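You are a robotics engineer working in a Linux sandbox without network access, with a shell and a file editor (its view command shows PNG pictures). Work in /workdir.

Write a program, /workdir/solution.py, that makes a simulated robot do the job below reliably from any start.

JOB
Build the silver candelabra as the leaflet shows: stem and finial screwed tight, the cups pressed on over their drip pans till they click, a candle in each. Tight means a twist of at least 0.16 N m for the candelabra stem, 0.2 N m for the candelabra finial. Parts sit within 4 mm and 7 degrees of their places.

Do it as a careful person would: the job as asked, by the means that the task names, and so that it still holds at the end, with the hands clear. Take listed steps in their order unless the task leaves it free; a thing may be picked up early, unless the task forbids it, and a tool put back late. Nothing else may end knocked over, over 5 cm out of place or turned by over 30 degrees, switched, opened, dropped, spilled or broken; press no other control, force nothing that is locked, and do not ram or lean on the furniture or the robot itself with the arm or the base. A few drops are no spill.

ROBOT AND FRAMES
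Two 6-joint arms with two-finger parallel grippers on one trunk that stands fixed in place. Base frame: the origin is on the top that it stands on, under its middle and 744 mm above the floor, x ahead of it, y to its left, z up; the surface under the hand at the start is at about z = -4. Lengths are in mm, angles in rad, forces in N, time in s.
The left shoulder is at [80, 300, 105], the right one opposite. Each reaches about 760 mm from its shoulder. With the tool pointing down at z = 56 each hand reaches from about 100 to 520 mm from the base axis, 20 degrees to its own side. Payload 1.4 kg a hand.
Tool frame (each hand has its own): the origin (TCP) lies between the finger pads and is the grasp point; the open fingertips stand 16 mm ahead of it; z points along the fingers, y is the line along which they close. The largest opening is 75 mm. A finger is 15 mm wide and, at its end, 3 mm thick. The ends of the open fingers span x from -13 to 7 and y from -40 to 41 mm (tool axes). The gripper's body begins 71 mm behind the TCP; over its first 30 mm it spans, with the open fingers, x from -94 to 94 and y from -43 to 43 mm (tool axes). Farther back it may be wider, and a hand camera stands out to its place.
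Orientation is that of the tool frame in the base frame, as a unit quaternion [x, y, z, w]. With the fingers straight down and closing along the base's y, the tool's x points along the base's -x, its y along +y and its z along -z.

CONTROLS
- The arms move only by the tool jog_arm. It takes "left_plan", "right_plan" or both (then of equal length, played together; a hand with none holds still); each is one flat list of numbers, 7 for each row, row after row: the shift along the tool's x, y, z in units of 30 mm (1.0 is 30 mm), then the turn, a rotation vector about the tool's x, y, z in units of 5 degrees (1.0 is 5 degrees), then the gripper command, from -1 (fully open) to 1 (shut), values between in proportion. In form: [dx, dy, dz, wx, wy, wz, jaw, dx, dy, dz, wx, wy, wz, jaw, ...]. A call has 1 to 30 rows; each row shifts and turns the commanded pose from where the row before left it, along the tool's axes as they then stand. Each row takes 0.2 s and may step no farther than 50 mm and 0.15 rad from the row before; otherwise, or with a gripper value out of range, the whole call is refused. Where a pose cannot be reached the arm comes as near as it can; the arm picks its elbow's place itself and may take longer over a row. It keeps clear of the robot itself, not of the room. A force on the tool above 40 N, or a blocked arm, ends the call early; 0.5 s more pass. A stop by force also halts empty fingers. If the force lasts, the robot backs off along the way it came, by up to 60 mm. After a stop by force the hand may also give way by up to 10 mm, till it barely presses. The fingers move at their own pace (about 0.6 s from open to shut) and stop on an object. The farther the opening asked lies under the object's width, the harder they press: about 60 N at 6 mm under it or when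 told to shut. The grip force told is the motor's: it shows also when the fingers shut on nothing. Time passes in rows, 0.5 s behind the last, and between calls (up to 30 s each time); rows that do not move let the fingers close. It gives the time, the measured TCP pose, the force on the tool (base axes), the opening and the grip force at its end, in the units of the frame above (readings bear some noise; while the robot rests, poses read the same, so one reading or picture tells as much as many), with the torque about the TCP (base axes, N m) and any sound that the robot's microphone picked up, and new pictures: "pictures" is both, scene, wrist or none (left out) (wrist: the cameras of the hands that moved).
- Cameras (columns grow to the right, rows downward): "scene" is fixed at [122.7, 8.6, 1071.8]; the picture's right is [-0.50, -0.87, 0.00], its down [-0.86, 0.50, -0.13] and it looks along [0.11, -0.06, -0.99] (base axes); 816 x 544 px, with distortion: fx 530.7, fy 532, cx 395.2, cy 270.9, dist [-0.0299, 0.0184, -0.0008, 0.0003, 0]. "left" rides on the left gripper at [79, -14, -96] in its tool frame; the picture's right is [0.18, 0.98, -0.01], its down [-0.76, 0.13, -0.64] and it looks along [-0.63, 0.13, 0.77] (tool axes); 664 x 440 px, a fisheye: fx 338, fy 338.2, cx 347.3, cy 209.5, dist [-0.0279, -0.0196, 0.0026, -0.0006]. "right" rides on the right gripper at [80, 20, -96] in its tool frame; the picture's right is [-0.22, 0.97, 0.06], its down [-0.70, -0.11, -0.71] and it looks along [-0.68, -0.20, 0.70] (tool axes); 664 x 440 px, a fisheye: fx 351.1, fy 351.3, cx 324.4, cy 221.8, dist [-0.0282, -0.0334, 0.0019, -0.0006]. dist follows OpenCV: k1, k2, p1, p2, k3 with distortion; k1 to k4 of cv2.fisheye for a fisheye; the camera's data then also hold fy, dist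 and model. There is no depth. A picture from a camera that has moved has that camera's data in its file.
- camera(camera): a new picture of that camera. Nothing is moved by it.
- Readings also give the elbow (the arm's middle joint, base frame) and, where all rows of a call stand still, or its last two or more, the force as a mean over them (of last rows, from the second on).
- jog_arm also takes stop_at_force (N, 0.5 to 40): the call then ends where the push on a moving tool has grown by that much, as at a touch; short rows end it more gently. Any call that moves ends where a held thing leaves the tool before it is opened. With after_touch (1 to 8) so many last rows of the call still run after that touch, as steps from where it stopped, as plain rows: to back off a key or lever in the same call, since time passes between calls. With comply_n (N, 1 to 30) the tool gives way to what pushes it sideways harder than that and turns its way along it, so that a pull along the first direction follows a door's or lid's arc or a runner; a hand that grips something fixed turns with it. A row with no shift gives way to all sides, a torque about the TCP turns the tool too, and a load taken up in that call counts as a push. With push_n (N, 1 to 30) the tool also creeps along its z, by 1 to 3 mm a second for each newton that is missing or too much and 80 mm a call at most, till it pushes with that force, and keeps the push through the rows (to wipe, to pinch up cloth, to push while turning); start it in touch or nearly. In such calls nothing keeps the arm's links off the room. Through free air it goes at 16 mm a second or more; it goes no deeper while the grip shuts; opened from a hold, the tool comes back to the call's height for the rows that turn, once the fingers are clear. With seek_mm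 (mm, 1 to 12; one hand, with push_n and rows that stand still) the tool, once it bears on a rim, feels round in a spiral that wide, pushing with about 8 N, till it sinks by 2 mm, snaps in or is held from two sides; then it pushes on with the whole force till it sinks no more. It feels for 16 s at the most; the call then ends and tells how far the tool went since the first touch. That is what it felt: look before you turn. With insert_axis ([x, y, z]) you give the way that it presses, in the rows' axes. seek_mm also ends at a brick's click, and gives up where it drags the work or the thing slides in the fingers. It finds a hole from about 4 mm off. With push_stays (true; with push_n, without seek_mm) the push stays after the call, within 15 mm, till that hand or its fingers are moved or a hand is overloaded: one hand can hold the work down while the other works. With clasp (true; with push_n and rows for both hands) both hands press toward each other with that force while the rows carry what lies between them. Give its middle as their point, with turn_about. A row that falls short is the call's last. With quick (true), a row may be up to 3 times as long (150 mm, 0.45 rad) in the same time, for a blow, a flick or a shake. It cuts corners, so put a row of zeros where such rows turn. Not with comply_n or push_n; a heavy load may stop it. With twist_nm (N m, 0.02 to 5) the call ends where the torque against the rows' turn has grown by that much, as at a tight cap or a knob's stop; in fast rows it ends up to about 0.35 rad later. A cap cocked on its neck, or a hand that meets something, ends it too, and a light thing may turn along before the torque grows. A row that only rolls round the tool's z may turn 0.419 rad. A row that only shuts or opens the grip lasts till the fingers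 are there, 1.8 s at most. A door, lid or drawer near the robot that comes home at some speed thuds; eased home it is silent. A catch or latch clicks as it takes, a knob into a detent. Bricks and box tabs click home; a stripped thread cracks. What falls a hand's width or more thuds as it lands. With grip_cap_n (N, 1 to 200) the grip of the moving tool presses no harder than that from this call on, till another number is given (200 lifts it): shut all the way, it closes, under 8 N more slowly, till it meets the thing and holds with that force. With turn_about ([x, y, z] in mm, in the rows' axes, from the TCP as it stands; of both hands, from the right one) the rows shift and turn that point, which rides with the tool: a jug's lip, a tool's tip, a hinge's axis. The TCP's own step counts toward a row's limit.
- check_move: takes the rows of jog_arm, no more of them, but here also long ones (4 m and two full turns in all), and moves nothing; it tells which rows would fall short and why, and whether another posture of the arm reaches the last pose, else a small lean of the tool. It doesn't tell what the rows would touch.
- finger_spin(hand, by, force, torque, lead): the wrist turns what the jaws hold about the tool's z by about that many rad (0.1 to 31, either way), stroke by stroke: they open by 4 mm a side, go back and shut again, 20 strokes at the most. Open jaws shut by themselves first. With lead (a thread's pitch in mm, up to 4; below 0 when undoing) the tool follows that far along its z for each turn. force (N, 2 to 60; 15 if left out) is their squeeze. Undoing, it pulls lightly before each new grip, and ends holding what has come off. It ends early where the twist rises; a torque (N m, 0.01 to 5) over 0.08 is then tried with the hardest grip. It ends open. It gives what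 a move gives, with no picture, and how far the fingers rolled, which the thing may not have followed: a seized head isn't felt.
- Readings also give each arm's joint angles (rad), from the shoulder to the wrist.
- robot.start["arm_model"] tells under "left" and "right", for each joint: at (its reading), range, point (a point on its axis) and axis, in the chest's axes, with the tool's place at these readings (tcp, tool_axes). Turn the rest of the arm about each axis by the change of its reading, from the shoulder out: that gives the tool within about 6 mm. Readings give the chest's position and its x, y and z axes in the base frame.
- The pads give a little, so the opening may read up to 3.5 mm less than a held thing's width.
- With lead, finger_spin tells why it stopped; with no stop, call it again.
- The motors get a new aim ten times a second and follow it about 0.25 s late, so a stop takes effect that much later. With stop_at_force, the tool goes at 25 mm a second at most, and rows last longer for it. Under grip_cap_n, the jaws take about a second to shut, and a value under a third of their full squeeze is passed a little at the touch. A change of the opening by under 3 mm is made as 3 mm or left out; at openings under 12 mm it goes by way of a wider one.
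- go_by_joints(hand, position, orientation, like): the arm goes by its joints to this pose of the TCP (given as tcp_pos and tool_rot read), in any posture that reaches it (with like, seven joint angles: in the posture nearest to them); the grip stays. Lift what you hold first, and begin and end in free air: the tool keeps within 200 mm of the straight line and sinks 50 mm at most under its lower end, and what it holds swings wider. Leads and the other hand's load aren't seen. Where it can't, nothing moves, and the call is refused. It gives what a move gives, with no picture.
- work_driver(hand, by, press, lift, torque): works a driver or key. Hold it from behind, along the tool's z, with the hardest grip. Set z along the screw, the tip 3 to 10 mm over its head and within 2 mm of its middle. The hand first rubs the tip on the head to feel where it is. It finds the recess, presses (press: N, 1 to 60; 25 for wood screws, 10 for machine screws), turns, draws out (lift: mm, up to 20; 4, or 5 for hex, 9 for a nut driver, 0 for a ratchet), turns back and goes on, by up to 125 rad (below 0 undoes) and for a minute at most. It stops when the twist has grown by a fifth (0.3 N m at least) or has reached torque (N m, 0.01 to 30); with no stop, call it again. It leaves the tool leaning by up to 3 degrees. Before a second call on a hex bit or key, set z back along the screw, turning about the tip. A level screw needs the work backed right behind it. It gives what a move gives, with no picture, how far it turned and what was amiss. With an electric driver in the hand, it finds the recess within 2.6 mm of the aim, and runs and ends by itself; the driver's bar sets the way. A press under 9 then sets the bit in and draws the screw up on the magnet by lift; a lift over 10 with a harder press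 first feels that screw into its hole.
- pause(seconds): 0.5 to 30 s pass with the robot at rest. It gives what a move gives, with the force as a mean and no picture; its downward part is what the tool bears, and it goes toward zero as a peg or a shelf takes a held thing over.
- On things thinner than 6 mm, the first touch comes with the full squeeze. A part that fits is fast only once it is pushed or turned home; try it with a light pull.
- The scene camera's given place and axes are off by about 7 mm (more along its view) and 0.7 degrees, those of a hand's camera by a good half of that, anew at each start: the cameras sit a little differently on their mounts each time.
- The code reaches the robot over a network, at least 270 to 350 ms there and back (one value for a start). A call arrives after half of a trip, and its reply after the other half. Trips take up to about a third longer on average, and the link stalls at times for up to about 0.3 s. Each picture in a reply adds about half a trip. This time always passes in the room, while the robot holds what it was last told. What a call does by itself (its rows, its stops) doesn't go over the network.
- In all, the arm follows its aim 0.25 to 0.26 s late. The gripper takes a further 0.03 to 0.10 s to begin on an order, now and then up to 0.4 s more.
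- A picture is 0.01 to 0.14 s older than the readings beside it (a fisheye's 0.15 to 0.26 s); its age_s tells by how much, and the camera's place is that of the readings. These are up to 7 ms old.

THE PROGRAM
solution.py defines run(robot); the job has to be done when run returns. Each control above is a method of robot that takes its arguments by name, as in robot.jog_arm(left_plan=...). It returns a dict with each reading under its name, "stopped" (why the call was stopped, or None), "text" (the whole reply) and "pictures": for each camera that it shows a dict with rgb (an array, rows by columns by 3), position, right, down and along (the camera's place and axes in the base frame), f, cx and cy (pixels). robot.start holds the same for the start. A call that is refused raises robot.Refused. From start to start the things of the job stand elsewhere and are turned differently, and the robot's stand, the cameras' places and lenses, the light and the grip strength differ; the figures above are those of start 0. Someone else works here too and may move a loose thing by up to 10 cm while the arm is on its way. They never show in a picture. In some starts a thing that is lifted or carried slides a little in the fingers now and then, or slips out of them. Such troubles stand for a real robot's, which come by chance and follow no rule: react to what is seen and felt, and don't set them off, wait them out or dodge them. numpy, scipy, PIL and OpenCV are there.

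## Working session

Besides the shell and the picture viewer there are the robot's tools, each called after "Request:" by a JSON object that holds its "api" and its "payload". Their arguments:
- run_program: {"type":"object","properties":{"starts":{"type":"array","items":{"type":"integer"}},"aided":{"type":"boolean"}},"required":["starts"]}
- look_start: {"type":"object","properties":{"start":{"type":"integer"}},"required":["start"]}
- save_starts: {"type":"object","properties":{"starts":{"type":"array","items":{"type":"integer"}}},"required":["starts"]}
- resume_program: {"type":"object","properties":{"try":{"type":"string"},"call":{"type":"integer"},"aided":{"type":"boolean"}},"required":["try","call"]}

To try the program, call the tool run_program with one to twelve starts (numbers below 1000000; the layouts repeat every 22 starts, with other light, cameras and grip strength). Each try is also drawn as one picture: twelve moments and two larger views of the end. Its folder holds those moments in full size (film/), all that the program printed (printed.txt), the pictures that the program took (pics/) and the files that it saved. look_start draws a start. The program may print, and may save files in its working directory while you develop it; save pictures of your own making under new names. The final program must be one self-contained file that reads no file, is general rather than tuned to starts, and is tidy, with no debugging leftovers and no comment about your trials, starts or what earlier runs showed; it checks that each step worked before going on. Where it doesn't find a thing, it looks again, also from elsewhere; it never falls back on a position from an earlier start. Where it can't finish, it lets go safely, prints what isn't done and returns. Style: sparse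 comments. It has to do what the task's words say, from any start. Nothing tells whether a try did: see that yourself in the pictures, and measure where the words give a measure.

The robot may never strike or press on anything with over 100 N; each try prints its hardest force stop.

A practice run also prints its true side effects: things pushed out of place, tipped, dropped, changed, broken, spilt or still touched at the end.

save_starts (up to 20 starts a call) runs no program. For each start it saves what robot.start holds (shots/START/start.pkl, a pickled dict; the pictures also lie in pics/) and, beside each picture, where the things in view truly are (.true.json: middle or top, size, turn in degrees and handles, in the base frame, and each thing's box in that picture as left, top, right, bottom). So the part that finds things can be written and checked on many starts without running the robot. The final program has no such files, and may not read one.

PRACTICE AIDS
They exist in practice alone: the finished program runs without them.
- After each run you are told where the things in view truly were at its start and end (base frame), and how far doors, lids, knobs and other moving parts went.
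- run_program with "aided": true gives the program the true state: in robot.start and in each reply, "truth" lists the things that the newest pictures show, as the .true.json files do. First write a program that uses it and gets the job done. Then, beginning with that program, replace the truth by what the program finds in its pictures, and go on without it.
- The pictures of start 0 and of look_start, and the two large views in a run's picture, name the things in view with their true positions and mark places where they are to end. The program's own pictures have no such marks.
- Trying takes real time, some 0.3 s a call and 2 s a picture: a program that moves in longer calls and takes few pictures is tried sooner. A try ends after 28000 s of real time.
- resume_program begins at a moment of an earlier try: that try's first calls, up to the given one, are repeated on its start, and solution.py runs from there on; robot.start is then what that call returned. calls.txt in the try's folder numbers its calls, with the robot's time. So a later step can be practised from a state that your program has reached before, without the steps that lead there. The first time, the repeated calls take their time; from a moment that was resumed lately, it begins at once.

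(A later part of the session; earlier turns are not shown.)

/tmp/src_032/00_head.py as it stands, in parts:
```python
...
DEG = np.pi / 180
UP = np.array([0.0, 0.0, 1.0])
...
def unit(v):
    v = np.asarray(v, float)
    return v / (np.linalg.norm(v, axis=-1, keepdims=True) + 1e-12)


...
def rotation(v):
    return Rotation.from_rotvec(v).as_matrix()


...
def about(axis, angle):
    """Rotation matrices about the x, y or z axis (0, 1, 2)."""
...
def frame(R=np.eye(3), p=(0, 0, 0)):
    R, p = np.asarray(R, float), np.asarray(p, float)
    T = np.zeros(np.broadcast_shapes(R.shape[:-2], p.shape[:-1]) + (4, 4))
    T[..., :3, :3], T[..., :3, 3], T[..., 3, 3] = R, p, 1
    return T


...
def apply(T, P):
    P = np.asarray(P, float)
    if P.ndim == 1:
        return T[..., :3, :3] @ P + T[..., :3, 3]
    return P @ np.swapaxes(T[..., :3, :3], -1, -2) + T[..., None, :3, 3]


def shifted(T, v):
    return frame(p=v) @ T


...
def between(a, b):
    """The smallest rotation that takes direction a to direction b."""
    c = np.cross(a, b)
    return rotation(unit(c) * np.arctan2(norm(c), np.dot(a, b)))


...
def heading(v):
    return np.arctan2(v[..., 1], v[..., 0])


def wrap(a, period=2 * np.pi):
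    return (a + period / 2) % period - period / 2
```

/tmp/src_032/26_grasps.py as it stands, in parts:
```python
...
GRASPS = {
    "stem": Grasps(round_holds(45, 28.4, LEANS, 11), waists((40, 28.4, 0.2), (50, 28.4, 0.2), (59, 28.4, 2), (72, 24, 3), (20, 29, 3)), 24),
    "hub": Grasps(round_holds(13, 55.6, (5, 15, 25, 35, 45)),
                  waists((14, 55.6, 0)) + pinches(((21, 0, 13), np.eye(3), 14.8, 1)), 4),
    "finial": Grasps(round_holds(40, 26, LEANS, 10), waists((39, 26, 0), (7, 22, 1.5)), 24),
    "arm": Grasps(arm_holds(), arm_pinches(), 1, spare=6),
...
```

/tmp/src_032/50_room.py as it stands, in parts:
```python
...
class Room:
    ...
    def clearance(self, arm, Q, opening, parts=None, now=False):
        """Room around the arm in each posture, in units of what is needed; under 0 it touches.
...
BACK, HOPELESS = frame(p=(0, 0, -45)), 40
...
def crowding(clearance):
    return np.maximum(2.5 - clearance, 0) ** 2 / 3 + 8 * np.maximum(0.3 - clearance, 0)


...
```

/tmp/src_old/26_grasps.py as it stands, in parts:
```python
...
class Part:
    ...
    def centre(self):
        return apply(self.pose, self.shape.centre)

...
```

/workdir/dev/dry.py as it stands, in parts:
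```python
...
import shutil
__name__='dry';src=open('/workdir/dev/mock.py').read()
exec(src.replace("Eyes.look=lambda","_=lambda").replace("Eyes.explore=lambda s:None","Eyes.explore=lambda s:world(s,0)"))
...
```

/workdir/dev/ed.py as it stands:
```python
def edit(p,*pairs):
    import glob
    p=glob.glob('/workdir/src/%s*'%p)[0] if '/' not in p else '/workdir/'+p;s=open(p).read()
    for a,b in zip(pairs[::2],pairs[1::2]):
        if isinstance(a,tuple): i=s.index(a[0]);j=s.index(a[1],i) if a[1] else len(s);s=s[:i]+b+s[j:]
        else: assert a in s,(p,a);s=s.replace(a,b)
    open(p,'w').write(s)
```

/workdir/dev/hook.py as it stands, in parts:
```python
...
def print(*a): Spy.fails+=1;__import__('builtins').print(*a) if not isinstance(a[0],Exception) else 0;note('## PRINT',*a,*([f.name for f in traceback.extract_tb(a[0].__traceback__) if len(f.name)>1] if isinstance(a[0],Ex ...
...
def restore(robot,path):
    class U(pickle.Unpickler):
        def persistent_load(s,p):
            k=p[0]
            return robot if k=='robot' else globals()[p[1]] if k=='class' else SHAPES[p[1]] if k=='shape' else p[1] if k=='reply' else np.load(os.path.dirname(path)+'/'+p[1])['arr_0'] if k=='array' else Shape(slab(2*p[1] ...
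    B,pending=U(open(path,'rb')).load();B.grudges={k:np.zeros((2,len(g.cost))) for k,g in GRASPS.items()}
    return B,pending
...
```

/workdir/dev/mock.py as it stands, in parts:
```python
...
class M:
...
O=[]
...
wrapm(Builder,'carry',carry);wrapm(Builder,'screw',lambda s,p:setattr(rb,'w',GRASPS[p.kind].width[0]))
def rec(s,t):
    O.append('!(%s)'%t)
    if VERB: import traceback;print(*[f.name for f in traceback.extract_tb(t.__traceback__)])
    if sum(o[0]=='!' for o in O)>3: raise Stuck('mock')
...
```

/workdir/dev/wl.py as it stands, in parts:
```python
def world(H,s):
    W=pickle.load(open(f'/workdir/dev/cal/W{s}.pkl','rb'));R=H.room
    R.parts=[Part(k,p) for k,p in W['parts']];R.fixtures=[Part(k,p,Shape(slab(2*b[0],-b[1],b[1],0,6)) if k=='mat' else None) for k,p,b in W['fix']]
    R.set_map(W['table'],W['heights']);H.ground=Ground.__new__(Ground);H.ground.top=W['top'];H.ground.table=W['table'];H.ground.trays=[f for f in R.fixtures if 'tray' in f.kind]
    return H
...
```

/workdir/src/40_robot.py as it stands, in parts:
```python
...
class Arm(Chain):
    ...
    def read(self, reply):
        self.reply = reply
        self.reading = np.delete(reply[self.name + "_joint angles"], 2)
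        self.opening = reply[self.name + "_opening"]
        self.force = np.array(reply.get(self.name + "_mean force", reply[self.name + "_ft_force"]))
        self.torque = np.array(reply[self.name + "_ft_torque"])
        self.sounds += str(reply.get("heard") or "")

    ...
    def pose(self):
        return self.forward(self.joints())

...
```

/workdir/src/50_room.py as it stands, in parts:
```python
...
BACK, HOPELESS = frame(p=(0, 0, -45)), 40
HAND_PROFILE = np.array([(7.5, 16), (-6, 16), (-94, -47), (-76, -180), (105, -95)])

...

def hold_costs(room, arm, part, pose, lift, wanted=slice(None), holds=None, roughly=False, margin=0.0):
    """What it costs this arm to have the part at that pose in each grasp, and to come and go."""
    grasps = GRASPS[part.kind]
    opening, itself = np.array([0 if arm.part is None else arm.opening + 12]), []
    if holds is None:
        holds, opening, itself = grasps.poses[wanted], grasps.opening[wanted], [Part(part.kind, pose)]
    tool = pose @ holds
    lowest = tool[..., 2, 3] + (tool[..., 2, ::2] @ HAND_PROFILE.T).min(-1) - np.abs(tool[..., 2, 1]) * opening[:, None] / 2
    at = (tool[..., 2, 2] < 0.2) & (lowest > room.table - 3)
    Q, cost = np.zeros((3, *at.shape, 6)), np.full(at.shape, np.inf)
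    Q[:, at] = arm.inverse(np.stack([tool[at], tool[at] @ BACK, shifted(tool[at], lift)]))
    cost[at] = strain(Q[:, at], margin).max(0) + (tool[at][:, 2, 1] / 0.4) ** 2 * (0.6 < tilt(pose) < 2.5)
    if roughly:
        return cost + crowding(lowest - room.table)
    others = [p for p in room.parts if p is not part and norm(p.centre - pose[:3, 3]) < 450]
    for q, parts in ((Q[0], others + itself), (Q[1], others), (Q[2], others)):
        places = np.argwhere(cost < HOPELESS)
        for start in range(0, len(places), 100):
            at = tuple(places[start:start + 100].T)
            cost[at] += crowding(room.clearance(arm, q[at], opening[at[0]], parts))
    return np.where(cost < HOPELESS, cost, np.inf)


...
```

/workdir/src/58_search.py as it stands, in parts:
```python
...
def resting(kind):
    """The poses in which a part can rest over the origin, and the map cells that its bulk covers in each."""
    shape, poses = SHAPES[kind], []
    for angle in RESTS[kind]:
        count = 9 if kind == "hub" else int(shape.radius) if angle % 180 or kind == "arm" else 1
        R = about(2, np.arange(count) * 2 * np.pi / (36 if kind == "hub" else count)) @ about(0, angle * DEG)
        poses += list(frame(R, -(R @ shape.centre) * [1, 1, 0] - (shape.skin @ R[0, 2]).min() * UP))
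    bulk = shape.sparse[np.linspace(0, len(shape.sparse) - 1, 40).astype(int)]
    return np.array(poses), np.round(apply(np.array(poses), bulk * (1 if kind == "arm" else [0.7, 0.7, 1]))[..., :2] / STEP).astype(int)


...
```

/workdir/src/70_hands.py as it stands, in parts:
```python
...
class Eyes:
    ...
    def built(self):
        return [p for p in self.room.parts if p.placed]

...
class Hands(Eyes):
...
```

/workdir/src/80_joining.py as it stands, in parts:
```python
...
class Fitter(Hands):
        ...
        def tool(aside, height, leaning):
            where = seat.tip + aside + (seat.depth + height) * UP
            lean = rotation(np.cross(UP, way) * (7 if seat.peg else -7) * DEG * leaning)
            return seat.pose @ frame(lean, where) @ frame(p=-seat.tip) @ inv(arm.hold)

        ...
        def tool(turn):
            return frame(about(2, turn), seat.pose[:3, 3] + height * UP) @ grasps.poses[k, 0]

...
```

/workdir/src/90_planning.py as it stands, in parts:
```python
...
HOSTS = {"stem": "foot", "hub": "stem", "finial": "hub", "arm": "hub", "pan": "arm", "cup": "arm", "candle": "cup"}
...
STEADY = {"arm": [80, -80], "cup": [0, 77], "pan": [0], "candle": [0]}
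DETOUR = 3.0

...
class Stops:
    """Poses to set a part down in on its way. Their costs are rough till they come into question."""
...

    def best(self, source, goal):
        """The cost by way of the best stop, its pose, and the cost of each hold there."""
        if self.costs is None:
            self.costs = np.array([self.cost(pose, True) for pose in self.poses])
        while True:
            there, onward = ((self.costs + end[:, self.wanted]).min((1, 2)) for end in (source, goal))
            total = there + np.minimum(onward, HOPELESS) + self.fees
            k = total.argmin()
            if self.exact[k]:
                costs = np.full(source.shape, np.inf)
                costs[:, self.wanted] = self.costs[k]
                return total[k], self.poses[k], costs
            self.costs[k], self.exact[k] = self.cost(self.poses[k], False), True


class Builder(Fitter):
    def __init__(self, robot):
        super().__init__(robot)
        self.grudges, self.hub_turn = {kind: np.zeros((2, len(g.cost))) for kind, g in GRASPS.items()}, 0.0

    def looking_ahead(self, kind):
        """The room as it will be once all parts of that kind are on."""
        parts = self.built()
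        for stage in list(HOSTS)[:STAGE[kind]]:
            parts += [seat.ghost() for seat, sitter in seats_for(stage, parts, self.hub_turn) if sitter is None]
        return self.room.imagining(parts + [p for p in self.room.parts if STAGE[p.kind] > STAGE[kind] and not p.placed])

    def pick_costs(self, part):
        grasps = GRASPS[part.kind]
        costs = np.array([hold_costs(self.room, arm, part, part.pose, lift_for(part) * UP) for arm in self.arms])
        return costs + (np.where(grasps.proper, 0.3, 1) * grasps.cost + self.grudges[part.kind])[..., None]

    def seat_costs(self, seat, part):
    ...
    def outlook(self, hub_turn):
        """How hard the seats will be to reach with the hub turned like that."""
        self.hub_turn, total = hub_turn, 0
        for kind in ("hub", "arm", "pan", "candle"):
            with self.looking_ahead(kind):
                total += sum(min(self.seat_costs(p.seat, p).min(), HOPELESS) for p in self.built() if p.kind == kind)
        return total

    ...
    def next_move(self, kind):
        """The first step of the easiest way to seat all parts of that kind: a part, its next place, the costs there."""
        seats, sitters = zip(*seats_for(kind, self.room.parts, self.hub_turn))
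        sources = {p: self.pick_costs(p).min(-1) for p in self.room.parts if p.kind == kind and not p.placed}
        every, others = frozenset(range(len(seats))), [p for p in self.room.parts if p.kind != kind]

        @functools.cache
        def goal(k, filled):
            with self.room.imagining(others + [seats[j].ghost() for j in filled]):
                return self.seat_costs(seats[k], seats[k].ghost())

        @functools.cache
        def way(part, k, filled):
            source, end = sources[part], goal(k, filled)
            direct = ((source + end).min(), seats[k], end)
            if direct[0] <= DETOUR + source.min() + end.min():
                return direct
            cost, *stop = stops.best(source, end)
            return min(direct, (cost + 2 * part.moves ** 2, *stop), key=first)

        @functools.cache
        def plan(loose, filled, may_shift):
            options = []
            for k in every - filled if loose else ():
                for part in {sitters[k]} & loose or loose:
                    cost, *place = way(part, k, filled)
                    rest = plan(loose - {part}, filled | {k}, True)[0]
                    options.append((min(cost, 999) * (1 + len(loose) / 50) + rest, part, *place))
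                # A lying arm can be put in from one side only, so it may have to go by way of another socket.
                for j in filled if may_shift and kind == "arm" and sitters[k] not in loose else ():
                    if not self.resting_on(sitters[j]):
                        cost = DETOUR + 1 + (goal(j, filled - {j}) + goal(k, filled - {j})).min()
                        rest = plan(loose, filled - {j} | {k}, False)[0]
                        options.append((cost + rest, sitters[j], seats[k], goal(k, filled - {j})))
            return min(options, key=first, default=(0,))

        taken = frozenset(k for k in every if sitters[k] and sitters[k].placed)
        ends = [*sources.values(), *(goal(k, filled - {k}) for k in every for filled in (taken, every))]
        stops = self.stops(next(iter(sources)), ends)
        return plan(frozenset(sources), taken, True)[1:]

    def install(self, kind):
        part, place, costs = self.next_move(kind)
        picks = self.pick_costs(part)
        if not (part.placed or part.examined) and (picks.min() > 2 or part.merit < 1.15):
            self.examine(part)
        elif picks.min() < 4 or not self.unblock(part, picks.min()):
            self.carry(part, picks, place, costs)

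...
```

```bash
cd /workdir && cat dev/wl.py dev/lib.py dev/top.py && cat src/10_arm.py
```

```text
def world(H,s):
    W=pickle.load(open(f'/workdir/dev/cal/W{s}.pkl','rb'));R=H.room
    R.parts=[Part(k,p) for k,p in W['parts']];R.fixtures=[Part(k,p,Shape(slab(2*b[0],-b[1],b[1],0,6)) if k=='mat' else None) for k,p,b in W['fix']]
    R.set_map(W['table'],W['heights']);H.ground=Ground.__new__(Ground);H.ground.top=W['top'];H.ground.table=W['table'];H.ground.trays=[f for f in R.fixtures if 'tray' in f.kind]
    return H
def why(R,A,p,pose,lift,n=5):
    G=GRASPS[p.kind];C=hold_costs(R,A,p,pose,lift,roughly=True)+(G.cost*~G.proper)[:,None]
    for f in np.argsort(C.ravel())[:n]:
        k,j=np.unravel_index(f,C.shape);T=pose@G.poses[k,j];o=[]
        if C[k,j]>99: break
        for U in (T,T@BACK,shifted(T,lift*UP)):
            q=A.inverse(U)[None];fx,gap=R.fixtures,R.gap;R.fixtures=[];R.gap=gap*0+999;c={'self':R.clearance(A,q,G.opening[k],[])[0]}
            for x in R.parts+fx: c[x.kind]=min(c.get(x.kind,9),R.clearance(A,q,G.opening[k],[x])[0]+1e-3)
            R.gap=gap;c['map']=R.clearance(A,q,G.opening[k],[])[0]+1e-3;R.fixtures=fx;w=min(c,key=c.get);o.append('%s %.1f'%(w,c[w]))
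        print(A.name[0],k,'%.1f tilt%.0f roll%.0f'%(C[k,j],180-tilt(T)/DEG,np.arcsin(T[2,1])/DEG),o)
import sys,pickle,time,glob,os
for f in sorted(glob.glob('/workdir/src/*.py')): exec(compile(open(f).read(),f,'exec'))
np.set_printoptions(precision=2,suppress=True,linewidth=170)
_h=open('/workdir/dev/hook.py').read();exec(_h[_h.index('def overlay'):_h.index('class Spy')])
def paste(rows,out='/tmp/m.png'):
    R=[np.hstack([np.pad(i,((0,max(j.shape[0] for j in r)-i.shape[0]),(0,0),(0,0))) for i in r]) for r in rows if r]
    cv2.imwrite(out,np.vstack([np.pad(i,((0,0),(0,max(j.shape[1] for j in R)-i.shape[1]),(0,0))) for i in R]))
def sends(run):
    o=[];f=open(sorted(glob.glob(f'/workdir/runs/{run}*/sends.pkl'))[0],'rb')
    while f.peek(1): o.append(pickle.load(f))
    return o
def loadview(path):
    d=pickle.load(open(path,'rb'));p=dict(d['pic']);p['rgb']=cv2.imdecode(p['rgb'],1)[...,::-1];v=View(p);v.d=d
    if d.get('tool') is not None:
        v.pose=d['tool']@d['mount'];v.clutter=hand_bodies(d['tool'],d['opening'])
        if 'q2' in d:
            o=Chain([h for h in SIDE if h!=d['arm']][0]);v.clutter+=hand_bodies(o.forward(d['q2']),d['o2'])+[(Balls(*arm_balls(o,d['q2'])),np.eye(4))]
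    return v
def V(run,n): return loadview(glob.glob('/workdir/runs/%03d*/v%04d.pkl'%(run,n))[0])
def survey(s):
    S=pickle.load(open(f'/workdir/shots/{s}/start.pkl','rb'))
    class Rb: start=S
    H=Hands(Rb());Vs=[];T={}
    for f in sorted(glob.glob(f'/workdir/runs/02[34]_start{s}/v*.pkl')):
        v=loadview(f);v.arm=[a for a in H.arms if a.name==v.d['arm']][0];v.joints=[v.d['q'],v.d['q2']];v.openings=[v.d['opening'],v.d['o2']];Vs.append(v)
        v.clutter=robot_in(v)
        for t in v.d['truth']: T[(t['name'],tuple(np.round(np.array(t['centre'])/1)))]=t
    return H,Vs,list(T.values())
def calibrated(s):
    H,Vs,T=survey(s);z,P,A=pickle.load(open(f'/workdir/dev/cal/{s}.pkl','rb'));H.room.table=z
    for v,p in zip(Vs,P): v.pose=p
    for a,d in zip(H.arms,A): a.offset,a.flex,a.mount,a.root=d
    for v in Vs: v.joints=[v.joints[0]+v.arm.offset,v.joints[1]+v.arm.other.offset];v.clutter=robot_in(v)
    return H,Vs,T
NAME={'foot':'candelabra foot','stem':'candelabra stem','hub':'candelabra hub','finial':'candelabra finial','arm':'candelabra arm','pan':'drip pan','cup':'candle cup','candle':'red candle'}
DEBUG=[]
exec(_h[_h.index('def restore'):_h.index('_send=Arm.send')])
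def CP(run,start,n): return restore(None,glob.glob('/workdir/runs/%03d_start%d*/s%04d.pkl'%(run,start,n))[0])
exec(open('/workdir/dev/lib.py').read());exec(open('/workdir/dev/wl.py').read())
def plan(H,label='',marks=()):
    R=H.room;k=.42;px=lambda P:np.c_[(450-np.atleast_2d(P)[:,1])*k,(720-np.atleast_2d(P)[:,0])*k].round().astype(np.int32)
    im=np.full((int(780*k),int(1150*k),3),90,np.uint8);g=table_grid(STEP,0)
    for m,c in((H.ground.top,(200,225,240)),(np.kron(R.heights>0,np.ones((4,4),bool)),(150,150,150))):
        p=px(g[m]);p=p[(p>=0).all(1)&(p<im.shape[1::-1]).all(1)];im[p[:,1],p[:,0]]=c
    col=dict(foot=(0,0,0),arm=(0,0,0),candle=(0,0,255),pan=(0,200,255),cup=(255,0,255),mat=(120,200,120))
    for p in R.fixtures: cv2.fillConvexPoly(im,cv2.convexHull(px(apply(p.pose,p.shape.sparse))),col.get(p.kind,(230,170,130) if 'tray' in p.kind else (60,60,60)))
    for p in R.parts:
        for q in px(apply(p.pose,p.shape.sparse)): cv2.circle(im,tuple(q.tolist()),1,col.get(p.kind,(0,100,0)),-1)
    for m in marks: cv2.circle(im,tuple(px(m)[0].tolist()),int(70*k),(0,0,255),1)
    cv2.putText(im,str(label),(5,22),0,.8,(255,255,255),2);return im
def load(s):
    H=type('H',(),{})();H.room=Room([]);return world(H,s)
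if __name__=='__main__':
    I=[plan(load(int(s)),s) for s in sys.argv[1:]];cv2.imwrite('/tmp/m.png',np.vstack([np.hstack(I[i:i+3]) for i in range(0,len(I),3)]))


# ---------------------------------------------------------------- kinematics

LOW = np.array([-2.583, -1.536, 0.035, -1.536, 0.035, -2.059])
HIGH = np.array([3.019, 2.059, 3.054, 1.536, 3.107, 2.059])
FLIP = np.diag([-1.0, 1.0, -1.0])
TCP = np.array([44.0, 0.0, 166.3])


class Chain:
    def __init__(self, name):
        self.name, self.side = name, SIDE[name]
        self.base, self.root = np.array([60, -300 * self.side, 105]), np.eye(4)

    def links(self, q):
        """Frames of the upper arm, forearm, wrist and tool."""
        q, s, quarter = np.moveaxis(q, -1, 0), self.side, np.pi / 2
        upper = self.root @ frame(about(2, s * q[0]), self.base) @ frame(about(1, q[1]), (20, 0, 0))
        fore = upper @ frame(about(1, q[2] - quarter), (0, 0, 264))
        wrist = fore @ frame(about(1, q[3] - quarter), (245, 0, 60))
        R = about(0, s * (quarter - q[4])) @ about(2, -s * q[5]) @ FLIP
        return upper, fore, wrist, wrist @ frame(R, R @ TCP - 74 * UP)

    def forward(self, q):
        return self.links(q)[-1]

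    def inverse(self, T):
        """Joint angles for tool poses, NaN where they are too far away."""
        T = inv(self.root) @ T
        R = T[..., :3, :3]
        wrist = T[..., :3, 3] - R @ TCP - self.base
        turn = heading(wrist)
        M = about(2, -turn) @ R @ FLIP
        pitch = np.arctan2(M[..., 0, 2], M[..., 2, 2])
        r, z = norm(wrist[..., :2]) - 20 + 74 * np.sin(pitch), wrist[..., 2] + 74 * np.cos(pitch)
        a, b = 264, np.hypot(245, 60)
        cos = (r * r + z * z - a * a - b * b) / (2 * a * b)
        bend = np.arccos(np.where(np.abs(cos) <= 1, cos, np.nan))
        shoulder = np.arctan2(r, z) - np.arctan2(b * np.sin(bend), a + b * cos)
        elbow = bend - np.arctan2(245, 60)
        return np.stack([self.side * turn, shoulder, elbow + np.pi / 2, pitch - shoulder - elbow + np.pi / 2,
                         np.pi / 2 + self.side * np.arcsin(np.clip(M[..., 1, 2], -1, 1)),
                         -self.side * np.arctan2(M[..., 1, 0], M[..., 1, 1])], -1)

    def jacobian(self, q, point=(0, 0, 0)):
        """Shift of a point of the tool, and the tool's turn, for each joint."""
        T, moved = self.forward(q), self.forward(q + 1e-5 * np.eye(6))
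        return np.c_[apply(moved, point) - apply(T, point), rotvec(moved[:, :3, :3] @ T[:3, :3].T)] / 1e-5


def play(q):
    """How far the joints are from their limits."""
    return np.nan_to_num(np.minimum(q - LOW, HIGH - q).min(-1), nan=-1)


def outreach(q):
    """How far the wrist is ahead of the first joint's axis."""
    fore = q[..., 1] + q[..., 2]
    return 20 + 264 * np.sin(q[..., 1]) + 245 * np.sin(fore) - 60 * np.cos(fore) + 74 * np.sin(fore + q[..., 3])


def difference(a, b, point=(0, 0, 0)):
    """The shift of a point and the turn that lead from pose a to pose b."""
    return np.r_[apply(b, point) - apply(a, point), rotvec(b[:3, :3] @ a[:3, :3].T)]


def straight(a, b, steps):
    """Poses from a to b, without a."""
    t = np.linspace(0, 1, steps + 1)[1:, None]
    return frame(rotation(t * rotvec(b[:3, :3] @ a[:3, :3].T)) @ a[:3, :3], a[:3, 3] + t * (b - a)[:3, 3])
```

```bash
cd /workdir && cat src/00_head.py; ls runs | tail -12; ls start0/pics
```

```text
"""Builds the candelabra: stem, hub, finial, arms, drip pans, cups, candles."""
import contextlib
import copy
import functools
import itertools

import cv2
import numpy as np
from scipy import ndimage
from scipy.optimize import lsq_linear
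from scipy.spatial import ConvexHull
from scipy.spatial.transform import Rotation

DEG = np.pi / 180
UP = np.array([0.0, 0.0, 1.0])
SIDE = {"left": -1.0, "right": 1.0}


class Failed(Exception):
    """A step did not work out."""


class Lost(Failed):
    """A part is not where it was thought to be."""

    def __init__(self, part, where):
        super().__init__(f"the {part.kind} is gone")
        self.part, self.where = part, where


class Stuck(Exception):
    """The job cannot be finished."""


# ---------------------------------------------------------------- geometry

def first(option):
    return option[0]


def unit(v):
    v = np.asarray(v, float)
    return v / (np.linalg.norm(v, axis=-1, keepdims=True) + 1e-12)


def norm(v):
    return np.linalg.norm(v, axis=-1)


def rotation(v):
    return Rotation.from_rotvec(v).as_matrix()


def rotvec(R):
    return Rotation.from_matrix(R).as_rotvec()


def about(axis, angle):
    """Rotation matrices about the x, y or z axis (0, 1, 2)."""
    angle = np.asarray(angle, float)
    i, j = (axis + 1) % 3, (axis + 2) % 3
    R = np.zeros(angle.shape + (3, 3))
    R[..., axis, axis] = 1
    R[..., i, i] = R[..., j, j] = np.cos(angle)
    R[..., j, i] = np.sin(angle)
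    R[..., i, j] = -R[..., j, i]
    return R


def frame(R=np.eye(3), p=(0, 0, 0)):
    R, p = np.asarray(R, float), np.asarray(p, float)
    T = np.zeros(np.broadcast_shapes(R.shape[:-2], p.shape[:-1]) + (4, 4))
    T[..., :3, :3], T[..., :3, 3], T[..., 3, 3] = R, p, 1
    return T


def inv(T):
    R = np.swapaxes(T[..., :3, :3], -1, -2)
    return frame(R, -(R @ T[..., :3, 3:])[..., 0])


def apply(T, P):
    P = np.asarray(P, float)
    if P.ndim == 1:
        return T[..., :3, :3] @ P + T[..., :3, 3]
    return P @ np.swapaxes(T[..., :3, :3], -1, -2) + T[..., None, :3, 3]


def shifted(T, v):
    return frame(p=v) @ T


def turned(T, R, centre):
    return frame(R, centre - R @ centre) @ T


def between(a, b):
    """The smallest rotation that takes direction a to direction b."""
    c = np.cross(a, b)
    return rotation(unit(c) * np.arctan2(norm(c), np.dot(a, b)))


def tilt(T):
    return np.arccos(np.clip(T[..., 2, 2], -1, 1))


def heading(v):
    return np.arctan2(v[..., 1], v[..., 0])


def wrap(a, period=2 * np.pi):
    return (a + period / 2) % period - period / 2
030_start2
031_start2
032_start22
032_start25
032_start26
032_start28
032_start30
032_start33
032_start36
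032_start37
033_start2
dry
000_left.json
000_left.png
000_right.json
000_right.png
000_scene.json
000_scene.png
```

```bash
cd /workdir && export OMP_NUM_THREADS=1 && python3 dev/top.py 0 2 4 5 9 10 17 18 20
```

```text
(no output)
```

View /tmp/m.png

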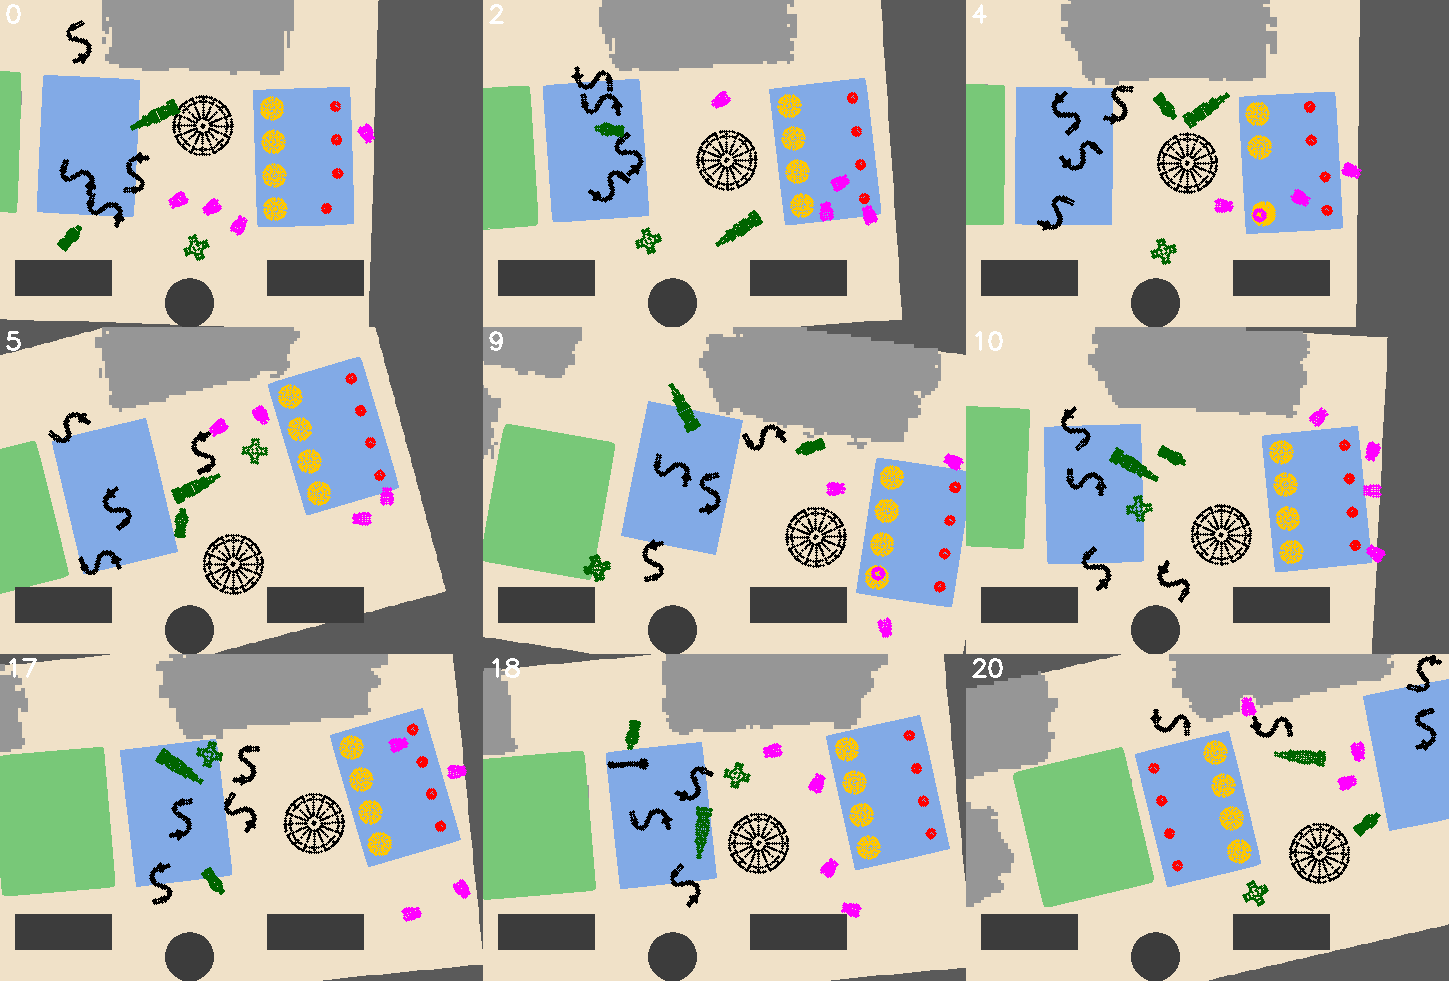

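```bash
cd /workdir && export OMP_NUM_THREADS=1 && cat > /tmp/t20.py <<'EOF'
import sys;sys.argv=['x']
exec(open('/workdir/dev/mock.py').read().replace("__name__=='__main__'","0"))
HP=np.array([(7.5,3,16),(-6,3,16),(-94,26,-47),(-94,36,-66),(7.5,36,-66),(-76,0,-180),(105,15,-95)])
def lowest(tool,opening):
    up=tool[...,2,:3].copy();up[...,1]=-np.abs(up[...,1])
    return tool[...,2,3]+(up@HP.T).min(-1)+up[...,1]*opening/2
for s in (0,2,4,10):
  rb=M();B=world(Builder(rb),s);G=GRASPS['arm']
  t=time.time();o=[B.outlook(a) for a in np.arange(6)*np.pi/12];print(s,'outlook',np.array(o),'%.1f s'%(time.time()-t))
  for p in B.room.parts:
    if p.kind!='arm': continue
    t=time.time();src=B.pick_costs(p).min(-1);ok=np.isfinite(src).any(0)
    out=[]
    for ang in (55,62,70):
      for h in (0,10,20):
        best=[]
        for d in range(0,360,15):
            u=np.array([np.sin(ang*DEG)*np.cos(d*DEG),-np.sign(p.pose[2,1])*np.cos(ang*DEG),np.sin(ang*DEG)*np.sin(d*DEG)])
            P=frame(between(u,UP),(h-(p.shape.sparse@u).min())*UP);T=P@G.poses[ok,0]
            g=src[:,ok].min(0)+crowding(lowest(T,G.opening[ok])/6)+99*(T[:,2,2]>.2)
            best.append((g.min(),d,np.nonzero(ok)[0][g.argmin()]))
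        out.append('%d/%d:%.1f d%d k%d'%(ang,h,*min(best)))
    print(' up',p.pose[2,:3],'src %.1f'%src.min(),'n',ok.sum(),'%.1fs'%(time.time()-t),*out[::2],sep=' | ')
EOF
python3 /tmp/t20.py
```

```text
0 outlook [8.72 8.11 4.   3.98 3.98 6.34] 3.6 s
 up | [-0.02  0.99  0.14] | src 0.2 | n | 537 | 0.3s | 55/0:3.9 d15 k4651 | 55/20:3.6 d0 k4547 | 62/10:3.6 d0 k4547 | 70/0:3.6 d0 k4547 | 70/20:1.0 d30 k170
 up | [-0.12  0.95  0.3 ] | src 0.4 | n | 529 | 0.3s | 55/0:3.2 d180 k1349 | 55/20:3.1 d180 k1348 | 62/10:3.1 d180 k1348 | 70/0:3.1 d165 k1348 | 70/20:1.4 d45 k193
 up | [0.02 0.99 0.12] | src 1.3 | n | 148 | 0.1s | 55/0:3.9 d15 k4652 | 55/20:3.1 d0 k4546 | 62/10:3.1 d0 k4546 | 70/0:3.1 d0 k4546 | 70/20:2.1 d15 k4626
 up | [-0.02  0.99 -0.14] | src 0.3 | n | 624 | 0.3s | 55/0:3.6 d180 k1129 | 55/20:3.5 d180 k1129 | 62/10:3.5 d165 k1129 | 70/0:3.0 d225 k1205 | 70/20:0.5 d255 k586
2 outlook [8.27 3.66 3.53 3.63 4.71 8.94] 3.4 s
 up | [0.   0.99 0.11] | src 0.1 | n | 363 | 0.3s | 55/0:4.3 d30 k4545 | 55/20:3.5 d0 k4546 | 62/10:3.5 d0 k4546 | 70/0:2.3 d45 k4625 | 70/20:0.9 d225 k346
 up | [0.01 0.99 0.13] | src 0.2 | n | 581 | 0.3s | 55/0:4.2 d0 k3990 | 55/20:4.0 d0 k3990 | 62/10:4.0 d0 k3990 | 70/0:3.9 d15 k4573 | 70/20:0.6 d45 k189
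 up | [-0.    0.99  0.12] | src 0.1 | n | 612 | 0.3s | 55/0:3.8 d15 k4651 | 55/20:2.7 d60 k4624 | 62/10:2.3 d60 k4624 | 70/0:2.3 d45 k4625 | 70/20:0.8 d45 k193
 up | [-0.07  0.98 -0.17] | src 0.3 | n | 267 | 0.3s | 55/0:3.6 d180 k1126 | 55/20:3.1 d180 k1126 | 62/10:3.1 d165 k1126 | 70/0:2.6 d225 k1205 | 70/20:0.5 d210 k81
4 outlook [4.66 3.53 3.65 3.65 3.77 6.54] 3.6 s
 up | [0.02 0.99 0.11] | src 0.2 | n | 423 | 0.3s | 55/0:5.9 d0 k4088 | 55/20:5.1 d0 k4088 | 62/10:5.1 d0 k4088 | 70/0:5.1 d0 k4088 | 70/20:0.9 d30 k174
 up | [0.03 0.99 0.15] | src 0.1 | n | 470 | 0.3s | 55/0:3.6 d15 k4651 | 55/20:3.5 d0 k4650 | 62/10:3.5 d0 k4650 | 70/0:3.5 d0 k4650 | 70/20:0.5 d45 k189
 up | [0.04 0.98 0.17] | src 0.3 | n | 480 | 0.3s | 55/0:4.5 d15 k4653 | 55/20:4.5 d0 k4653 | 62/10:4.5 d0 k4653 | 70/0:2.9 d30 k4574 | 70/20:0.8 d45 k429
 up | [0.1  0.98 0.16] | src 0.1 | n | 380 | 0.3s | 55/0:3.3 d15 k4651 | 55/20:2.8 d0 k4546 | 62/10:2.7 d60 k4624 | 70/0:2.4 d45 k4625 | 70/20:0.8 d30 k170
10 outlook [ 4.95  4.4   5.96 14.46  9.05 14.63] 2.8 s
 up | [-0.09  0.96  0.27] | src 0.4 | n | 508 | 0.3s | 55/0:3.5 d30 k4544 | 55/20:2.4 d45 k4623 | 62/10:2.1 d60 k4624 | 70/0:2.1 d30 k4624 | 70/20:2.0 d30 k186
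 up | [-0.    0.99 -0.17] | src 0.1 | n | 384 | 0.2s | 55/0:2.9 d300 k778 | 55/20:2.8 d285 k778 | 62/10:2.8 d225 k2411 | 70/0:2.5 d240 k2870 | 70/20:0.1 d225 k94
 up | [-0.07  0.98  0.2 ] | src 0.2 | n | 536 | 0.3s | 55/0:4.9 d0 k3990 | 55/20:4.4 d0 k4088 | 62/10:4.4 d0 k4088 | 70/0:2.9 d45 k4625 | 70/20:0.8 d30 k174
 up | [0.03 0.99 0.14] | src 0.3 | n | 394 | 0.2s | 55/0:3.6 d15 k4651 | 55/20:3.5 d0 k4650 | 62/10:3.5 d0 k4650 | 70/0:2.3 d45 k4625 | 70/20:0.9 d45 k189
```

```bash
cd /workdir && export OMP_NUM_THREADS=1 && cp -r src /tmp/src_033 && cat > /tmp/e3.py <<'EOF'
exec(open('/workdir/dev/ed.py').read())
edit('50',
"HAND_PROFILE = np.array([(7.5, 16), (-6, 16), (-94, -47), (-76, -180), (105, -95)])",
"HAND_CORNERS = np.array([(7.5, 0, 16), (-6, 0, 16), (-94, 26, -47), (7.5, 36, -66), (-76, 0, -180), (105, 15, -95)])",
"def hold_costs(",'''def lowest(tool, opening):
    """The height of the hand's lowest corner."""
    x, y, z, height = np.moveaxis(tool[..., 2, :], -1, 0)
    return height + (np.stack([x, -abs(y), z], -1) @ HAND_CORNERS.T).min(-1) - abs(y) * opening / 2


def hold_costs(''',
("    lowest = tool[..., 2, 3]","    Q, cost = np.zeros"),'''    height = lowest(tool, opening[:, None]) - room.table
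    at = (tool[..., 2, 2] < 0.2) & (height > -3)
''',
"crowding(lowest - room.table)","crowding(height)",
"crowding(room.clearance(arm, q[at], opening[at[0]], parts))","crowding(room.clearance(arm, q[at], opening[at[0]], parts) - 7 * margin)")
edit('90',
"DETOUR = 3.0","DETOUR, TOPPLE = 3.0, 3.0",
("    def best(self, source, goal):","class Builder"),'''    def best(self, source, goal, topple=np.inf):
        """The cost by way of the best stop, its pose, and the cost of each hold there. No pose means toppling."""
        if self.costs is None:
            self.costs = np.array([self.cost(pose, True) for pose in self.poses])
        while True:
            there, onward = ((self.costs + end[:, self.wanted]).min((1, 2)) for end in (source, goal))
            toppled = topple + (self.costs.min(2) + source.min(1)).min(1)
            total = np.minimum(there, toppled) + np.minimum(onward, HOPELESS) + self.fees
            k = total.argmin()
            if self.exact[k] and toppled[k] < there[k]:
                return total[k], None, goal
            if self.exact[k]:
                costs = np.full(source.shape, np.inf)
                costs[:, self.wanted] = self.costs[k]
                return total[k], self.poses[k], costs
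            self.costs[k], self.exact[k] = self.cost(self.poses[k], False), True

    def toppling(self, source, goal):
        """A tipped pose from which the part falls into a good stop, and the cost of each hold there."""
        fees = self.fees + (self.costs + goal[:, self.wanted]).min((1, 2)) + (self.costs.min(2) + source.min(1)).min(1)
        shape, grasps, face = self.part.shape, GRASPS[self.part.kind], self.poses[fees.argmin()][2, :3].round()
        tips, flat = [], between(face, UP)
        for (angle, fee), drop, turn in itertools.product(((55, 0), (63, 0.6), (71, 2)), (0, 8, 16), range(0, 360, 15)):
            tip = shifted(lying(shape, rotation(angle * DEG * about(2, turn * DEG)[0]) @ flat), drop * UP)
            tools = tip @ grasps.poses
            cost = (crowding(lowest(tools, grasps.opening[:, None]) / 6) + (tools[..., 2, 1] / 0.4) ** 2).min(1) + source.min(0)
            tips.append((cost.min() + fee + drop / 10, tip, np.argsort(cost)[:8]))
        tips = sorted(tips, key=first)[:6]
        good = [k for k in np.argsort(fees) if self.poses[k][2, :3] @ face > 0.9][:40]
        sites = [frame(about(2, heading(pose[:3, :3] @ flat[0])), [*apply(pose, shape.centre)[:2], self.room.table]) for pose in self.poses]
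        poses, fees = zip(*[(sites[k] @ tip, fees[k] + cost) for k in good for cost, tip, _ in tips])
        stops = Stops(self.room, self.part, poses, np.array(fees), np.unique([holds for *_, holds in tips]))
        return stops.best(source, np.zeros(source.shape))[1:]


''',
'("hub", "arm", "pan", "candle"):','("hub", "arm", "pan", "cup", "candle"):',
"stops.best(source, end)",'stops.best(source, end, TOPPLE if kind in ("arm", "pan") else np.inf)',
("        def plan(loose, filled, may_shift):","        taken = frozenset"),'''        def plan(loose, filled):
            options = []
            for k in every - filled if loose else ():
                for part in {sitters[k]} & loose or loose:
                    cost, *place = way(part, k, filled)
                    rest = plan(loose - {part}, filled | {k})[0]
                    options.append((min(cost, 999) * (1 + len(loose) / 50) + rest, part, *place))
            return min(options, key=first, default=(0,))

''',
"        return plan(frozenset(sources), taken, True)[1:]",
'''        part, place, costs = plan(frozenset(sources), taken)[1:]
        return (part, *stops.toppling(sources[part], costs)) if place is None else (part, place, costs)''',
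"if not (part.placed or part.examined) and","if not part.examined and")
edit('58',
'''@functools.cache
def resting''','''def lying(shape, R):
    """The pose, so turned, in which the shape touches the plane z = 0 with its middle over the origin."""
    return frame(R, -(R @ shape.centre) * [1, 1, 0] - (R[..., 2, :] @ shape.skin.T).min(-1)[..., None] * UP)


@functools.cache
def resting''',
"list(frame(R, -(R @ shape.centre) * [1, 1, 0] - (shape.skin @ R[0, 2]).min() * UP))","list(lying(shape, R))")
edit('dev/mock.py',"def rec(s,t):",'''_pd=Hands.put_down
def pd(s,a,pose):
    p=a.part;_pd(s,a,pose)
    if p.kind in('arm','pan'):
        n=np.array([0,np.sign(pose[2,1]),0]) if p.kind=='arm' else UP*np.sign(pose[2,2])
        if pose[2,:3]@n<.9:
            O.append('T%.0f'%(np.arccos(pose[2,:3]@n)/DEG));n=unit(n+.17*UP);p.pose=shifted(lying(p.shape,between(pose[:3,:3]@n,UP)@pose[:3,:3]),[*p.centre[:2],s.room.table])
Hands.put_down=pd
def rec(s,t):''')
EOF
python3 /tmp/e3.py && cat > /tmp/t21.py <<'EOF'
import sys;S=sys.argv[1:];sys.argv=['x']
exec(open('/workdir/dev/mock.py').read().replace("__name__=='__main__'","0"))
np.set_printoptions(precision=1)
for s in map(int,S):
  rb=M();B=world(Builder(rb),s)
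  t=time.time();o=[B.outlook(a) for a in np.arange(6)*np.pi/12];B.hub_turn=np.argmin(o)*np.pi/12;d=[]
  for kind in HOSTS:
    with B.looking_ahead(kind): d.append(kind[:2]+str(np.array([B.seat_costs(p.seat,p).min() for p in B.built() if p.kind==kind])))
  print(s,B.built()[0].centre[:2].round(),np.array(o),*d,flush=True)
EOF
(python3 /tmp/t21.py 0 1 2 3 4 5 6 7 8 9 10 > /tmp/a.txt 2>&1 & python3 /tmp/t21.py 11 12 13 14 15 16 17 18 19 20 21 > /tmp/b.txt 2>&1; wait); cat /tmp/a.txt /tmp/b.txt
```

```text
0 [422. -32.] [13.3 12.4  7.6  7.5  7.5 10.1] st[1.4] hu[0.2] fi[0.3] ar[0.7 0.1 0.1 0.6] pa[0.3 0.2 0.1 0.2] cu[0.7 0.7 0.7 0.8] ca[0.5 0.3 0.3 0.5]
1 [ 426. -405.] [13.9 13.5 18.3 14.2 13.8 13.8] st[1.5] hu[0.1] fi[0.2] ar[6.5 0.2 0.1 1. ] pa[0.2 0.1 0.2 0.2] cu[0.8 0.7 0.8 0.8] ca[0.5 0.3 0.3 0.5]
2 [ 340. -130.] [14.   7.2  7.1  7.2  8.4 13.3] st[1.2] hu[0.1] fi[0.2] ar[0.8 0.1 0.1 0.6] pa[0.2 0.1 0.2 0.1] cu[0.7 0.7 0.7 0.8] ca[0.4 0.3 0.5 0.3]
3 [267.   3.] [9.1 7.3 6.9 6.8 6.9 7.3] st[1.1] hu[0.1] fi[0.2] ar[0.7 0.1 0.1 0.6] pa[0.2 0.2 0.2 0.2] cu[0.7 0.7 0.7 0.7] ca[0.3 0.3 0.3 0.3]
4 [333. -76.] [ 8.6  7.1  7.2  7.2  7.3 11. ] st[1.] hu[0.1] fi[0.2] ar[0.8 0.1 0.1 0.6] pa[0.2 0.1 0.2 0.1] cu[0.7 0.7 0.7 0.8] ca[0.5 0.3 0.4 0.3]
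5 [ 156. -104.] [15.3 12.1 17.1 13.2 11.9 12.4] st[1.5] hu[0.1] fi[0.2] ar[0.2 0.2 1.1 0.6] pa[0.2 2.1 1.7 0.2] cu[0.7 0.8 1.  0.7] ca[0.3 0.5 0.7 0.5]
6 [ 404. -270.] [13.7 10.9  9.  14.8 15.8 14. ] st[1.1] hu[0.1] fi[0.2] ar[2.4 0.2 0.1 0.6] pa[0.2 0.1 0.2 0.2] cu[0.8 0.7 0.8 0.8] ca[0.4 0.3 0.5 0.5]
7 [ 314. -164.] [13.8  7.4  7.2  7.5 13.4 13. ] st[1.] hu[0.1] fi[0.2] ar[0.8 0.1 0.1 0.6] pa[0.2 0.2 0.3 0.2] cu[0.7 0.7 0.7 0.8] ca[0.3 0.4 0.5 0.3]
8 [ 343. -134.] [13.7  7.1  7.   7.1 10.4 12.9] st[1.1] hu[0.1] fi[0.2] ar[0.7 0.1 0.1 0.6] pa[0.2 0.1 0.2 0.1] cu[0.7 0.7 0.7 0.8] ca[0.4 0.3 0.5 0.3]
9 [ 221. -342.] [181.2 183.6 221.5 145.3 148.4 195.5] st[3.1] hu[2.1] fi[1.] ar[2.5 1.6 7.8 7.2] pa[0.2 inf 4.2 0.2] cu[ 0.8 28.   7.2  0.9] ca[0.8 1.2 inf 0.5]
10 [ 226. -157.] [ 9.9  9.  12.  22.1 15.2 20.4] st[1.2] hu[0.2] fi[0.3] ar[0.8 0.1 0.4 0.6] pa[0.1 0.1 1.1 0.3] cu[0.7 0.7 0.7 0.9] ca[0.3 0.3 0.5 0.7]
11 [ 368. -104.] [12.8  9.1  7.2  7.2  7.4 12.6] st[1.1] hu[0.1] fi[0.2] ar[0.7 0.1 0.1 0.6] pa[0.2 0.2 0.2 0.2] cu[0.7 0.7 0.7 0.7] ca[0.5 0.3 0.5 0.3]
12 [ 368. -253.] [13.8  9.4  8.9 11.5 14.8 14.7] st[1.1] hu[0.1] fi[0.2] ar[2.4 0.2 0.1 0.6] pa[0.2 0.2 0.2 0.1] cu[0.9 0.7 0.8 0.8] ca[0.3 0.3 0.5 0.4]
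13 [ 392. -296.] [13.7 10.8  9.2 15.5 15.9 14. ] st[1.1] hu[0.1] fi[0.2] ar[2.4 0.2 0.1 1. ] pa[0.2 0.1 0.2 0.1] cu[0.8 0.7 0.7 0.8] ca[0.3 0.3 0.5 0.4]
14 [366.  72.] [12.2 12.4  7.3  7.2  7.2  7.1] st[1.1] hu[0.1] fi[0.2] ar[0.7 0.1 0.1 0.6] pa[0.1 0.2 0.2 0.2] cu[0.7 0.7 0.7 0.8] ca[0.3 0.4 0.3 0.5]
15 [ 374. -193.] [12.4  9.6  7.4  7.3 13.7 14.4] st[1.1] hu[0.1] fi[0.2] ar[0.8 0.1 0.1 0.8] pa[0.2 0.1 0.2 0.1] cu[0.7 0.7 0.7 0.8] ca[0.3 0.3 0.5 0.4]
16 [ 369. -343.] [13.7 10.8 15.  15.8 13.9 13.7] st[1.] hu[0.1] fi[0.2] ar[4.3 0.2 0.1 0.6] pa[0.2 0.2 0.2 0.1] cu[0.9 0.7 0.8 0.8] ca[0.3 0.4 0.5 0.4]
17 [ 318. -297.] [12.4 10.6 19.6 16.3 15.8 15.2] st[1.1] hu[0.1] fi[0.3] ar[2.4 0.2 0.2 0.6] pa[0.2 0.2 0.8 0.2] cu[0.9 0.7 1.  0.7] ca[0.3 0.5 1.  0.5]
18 [ 271. -205.] [11.9  9.6 13.3 16.7 17.9 16.6] st[1.2] hu[0.1] fi[0.3] ar[0.7 0.1 0.2 0.6] pa[0.2 0.2 2.1 0.2] cu[0.7 0.7 0.7 0.7] ca[0.4 0.5 0.6 0.5]
19 [ 349. -204.] [12.5  9.1  7.3  8.  14.3 13.1] st[1.] hu[0.1] fi[0.2] ar[1.1 0.1 0.1 0.6] pa[0.2 0.2 0.3 0.1] cu[0.7 0.7 0.7 0.7] ca[0.3 0.3 0.5 0.3]
20 [ 247. -391.] [116.9  79.1  71.4  62.7  86.4 138.8] st[1.4] hu[0.2] fi[0.3] ar[5.2 1.6 0.6 7.2] pa[0.2 inf 0.3 0.1] cu[0.8 1.1 1.  0.9] ca[0.5 1.3 1.2 0.5]
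21 [ 383. -223.] [14.2 13.8  9.8  8.9 15.  15.1] st[1.2] hu[0.1] fi[0.2] ar[1.1 0.2 0.1 1.5] pa[0.2 0.2 0.2 0.2] cu[0.7 0.7 0.8 0.8] ca[0.5 0.4 0.5 0.5]
```

```bash
cd /workdir && export OMP_NUM_THREADS=1 && cat > /tmp/t22.py <<'EOF'
exec(open('/workdir/dev/lib.py').read())
for d in sorted(glob.glob('/workdir/runs/032_*')):
    o=[];last=None
    for f in sorted(glob.glob(d+'/s0*.pkl')):
        if len(o)>2: break
        B,pend=restore(None,f)
        if pend: continue
        K={p.kind:p for p in B.built()}
        st=('hub' in K,'finial' in K,'finial' in K and K['finial'].fast)
        if st!=last and st[0]: o.append('%.0f'%(wrap(heading(K['hub'].pose[:,0])-heading(K['stem'].pose[:,0])-B.hub_turn,np.pi/2)/DEG if len(o)==0 else wrap(heading(K['hub'].pose[:,0])-h0,np.pi/2)/DEG))
        if st==(True,False,False) and st!=last: h0=heading(K['stem'].pose[:,0])+B.hub_turn
        last=st
    print(d[-7:],o)
EOF
python3 /tmp/t22.py; (python3 dev/mock.py 0 6 16 > /tmp/a.txt 2>&1 & python3 dev/mock.py 2 10 17 > /tmp/b.txt 2>&1; wait); cat /tmp/a.txt /tmp/b.txt | cut -c1-500
```

```text
start22 ['-1', '-1', '-1']
start25 ['-1', '-1', '-3']
start26 ['0', '0', '0']
start28 ['-1', '-1', '-1']
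start30 ['-0', '-0', '-2']
start33 ['-0', '-0', '-1']
start36 ['1', '1', '0']
start37 ['-1', '-1', '-2']
0 cpu123 t1191 stL r155 huR arL_ fiR_[4,0] fiR l125 arL arL_ T71 arL_ T71 arR arL arR paL paR paR paL cuR p61 cuR p59 cuL p80 cuR p90 caR caR caR caL
6 cpu104 t1208 stR r170 huR fiL_[5,0] fiL r135 arL arL_ T71 arR_ T71 arR arL arR[4,2] paR paR paR paR cuR p66 cuR p38 cuR p63 cuR_ cuR p59 caR caR caR caR
16 cpu110 t1209 stR r170 huR fiR r135 arL arR arL_[4,2] T71 arR[1,5] arR_[4,7] T71 arL[1,9] paR paR paR paR cuR p68 cuR p61 cuR_ cuR p51 cuR_ cuR p57 caR caR caR caR
2 cpu146 t1244 stR r170 huR fiL r135 arL arL_ arR arL_ T71 arR arL_ T71 arR_ arL paR paR paR paR cuR p40 cuR p55 cuR_ cuR p53 cuR_ cuR p51 caR caR caR caR
10 cpu103 t1250 stR l145 huR fiR_ fiR r125 arL arR[0,6] arL_ T71 arR[14,2] arL_[4,2] T71 arL[14,1] paR paR paR paR[1,7] cuR p64 cuR p64 cuR_ cuR p53 cuR_ cuL p53 caR caR caR caR_ caL nohelper
17 cpu114 t1283 stR r170 huR fiR_ fiR r135 arL arL_ arL_[5,7] T71 arR arR_ T71 arL arR[4,1] paR paR paR paR[7,1] cuR p60 cuR p53 cuR_ cuR p51 cuR_ cuL p65 caR caR caR caR[0,6]
```

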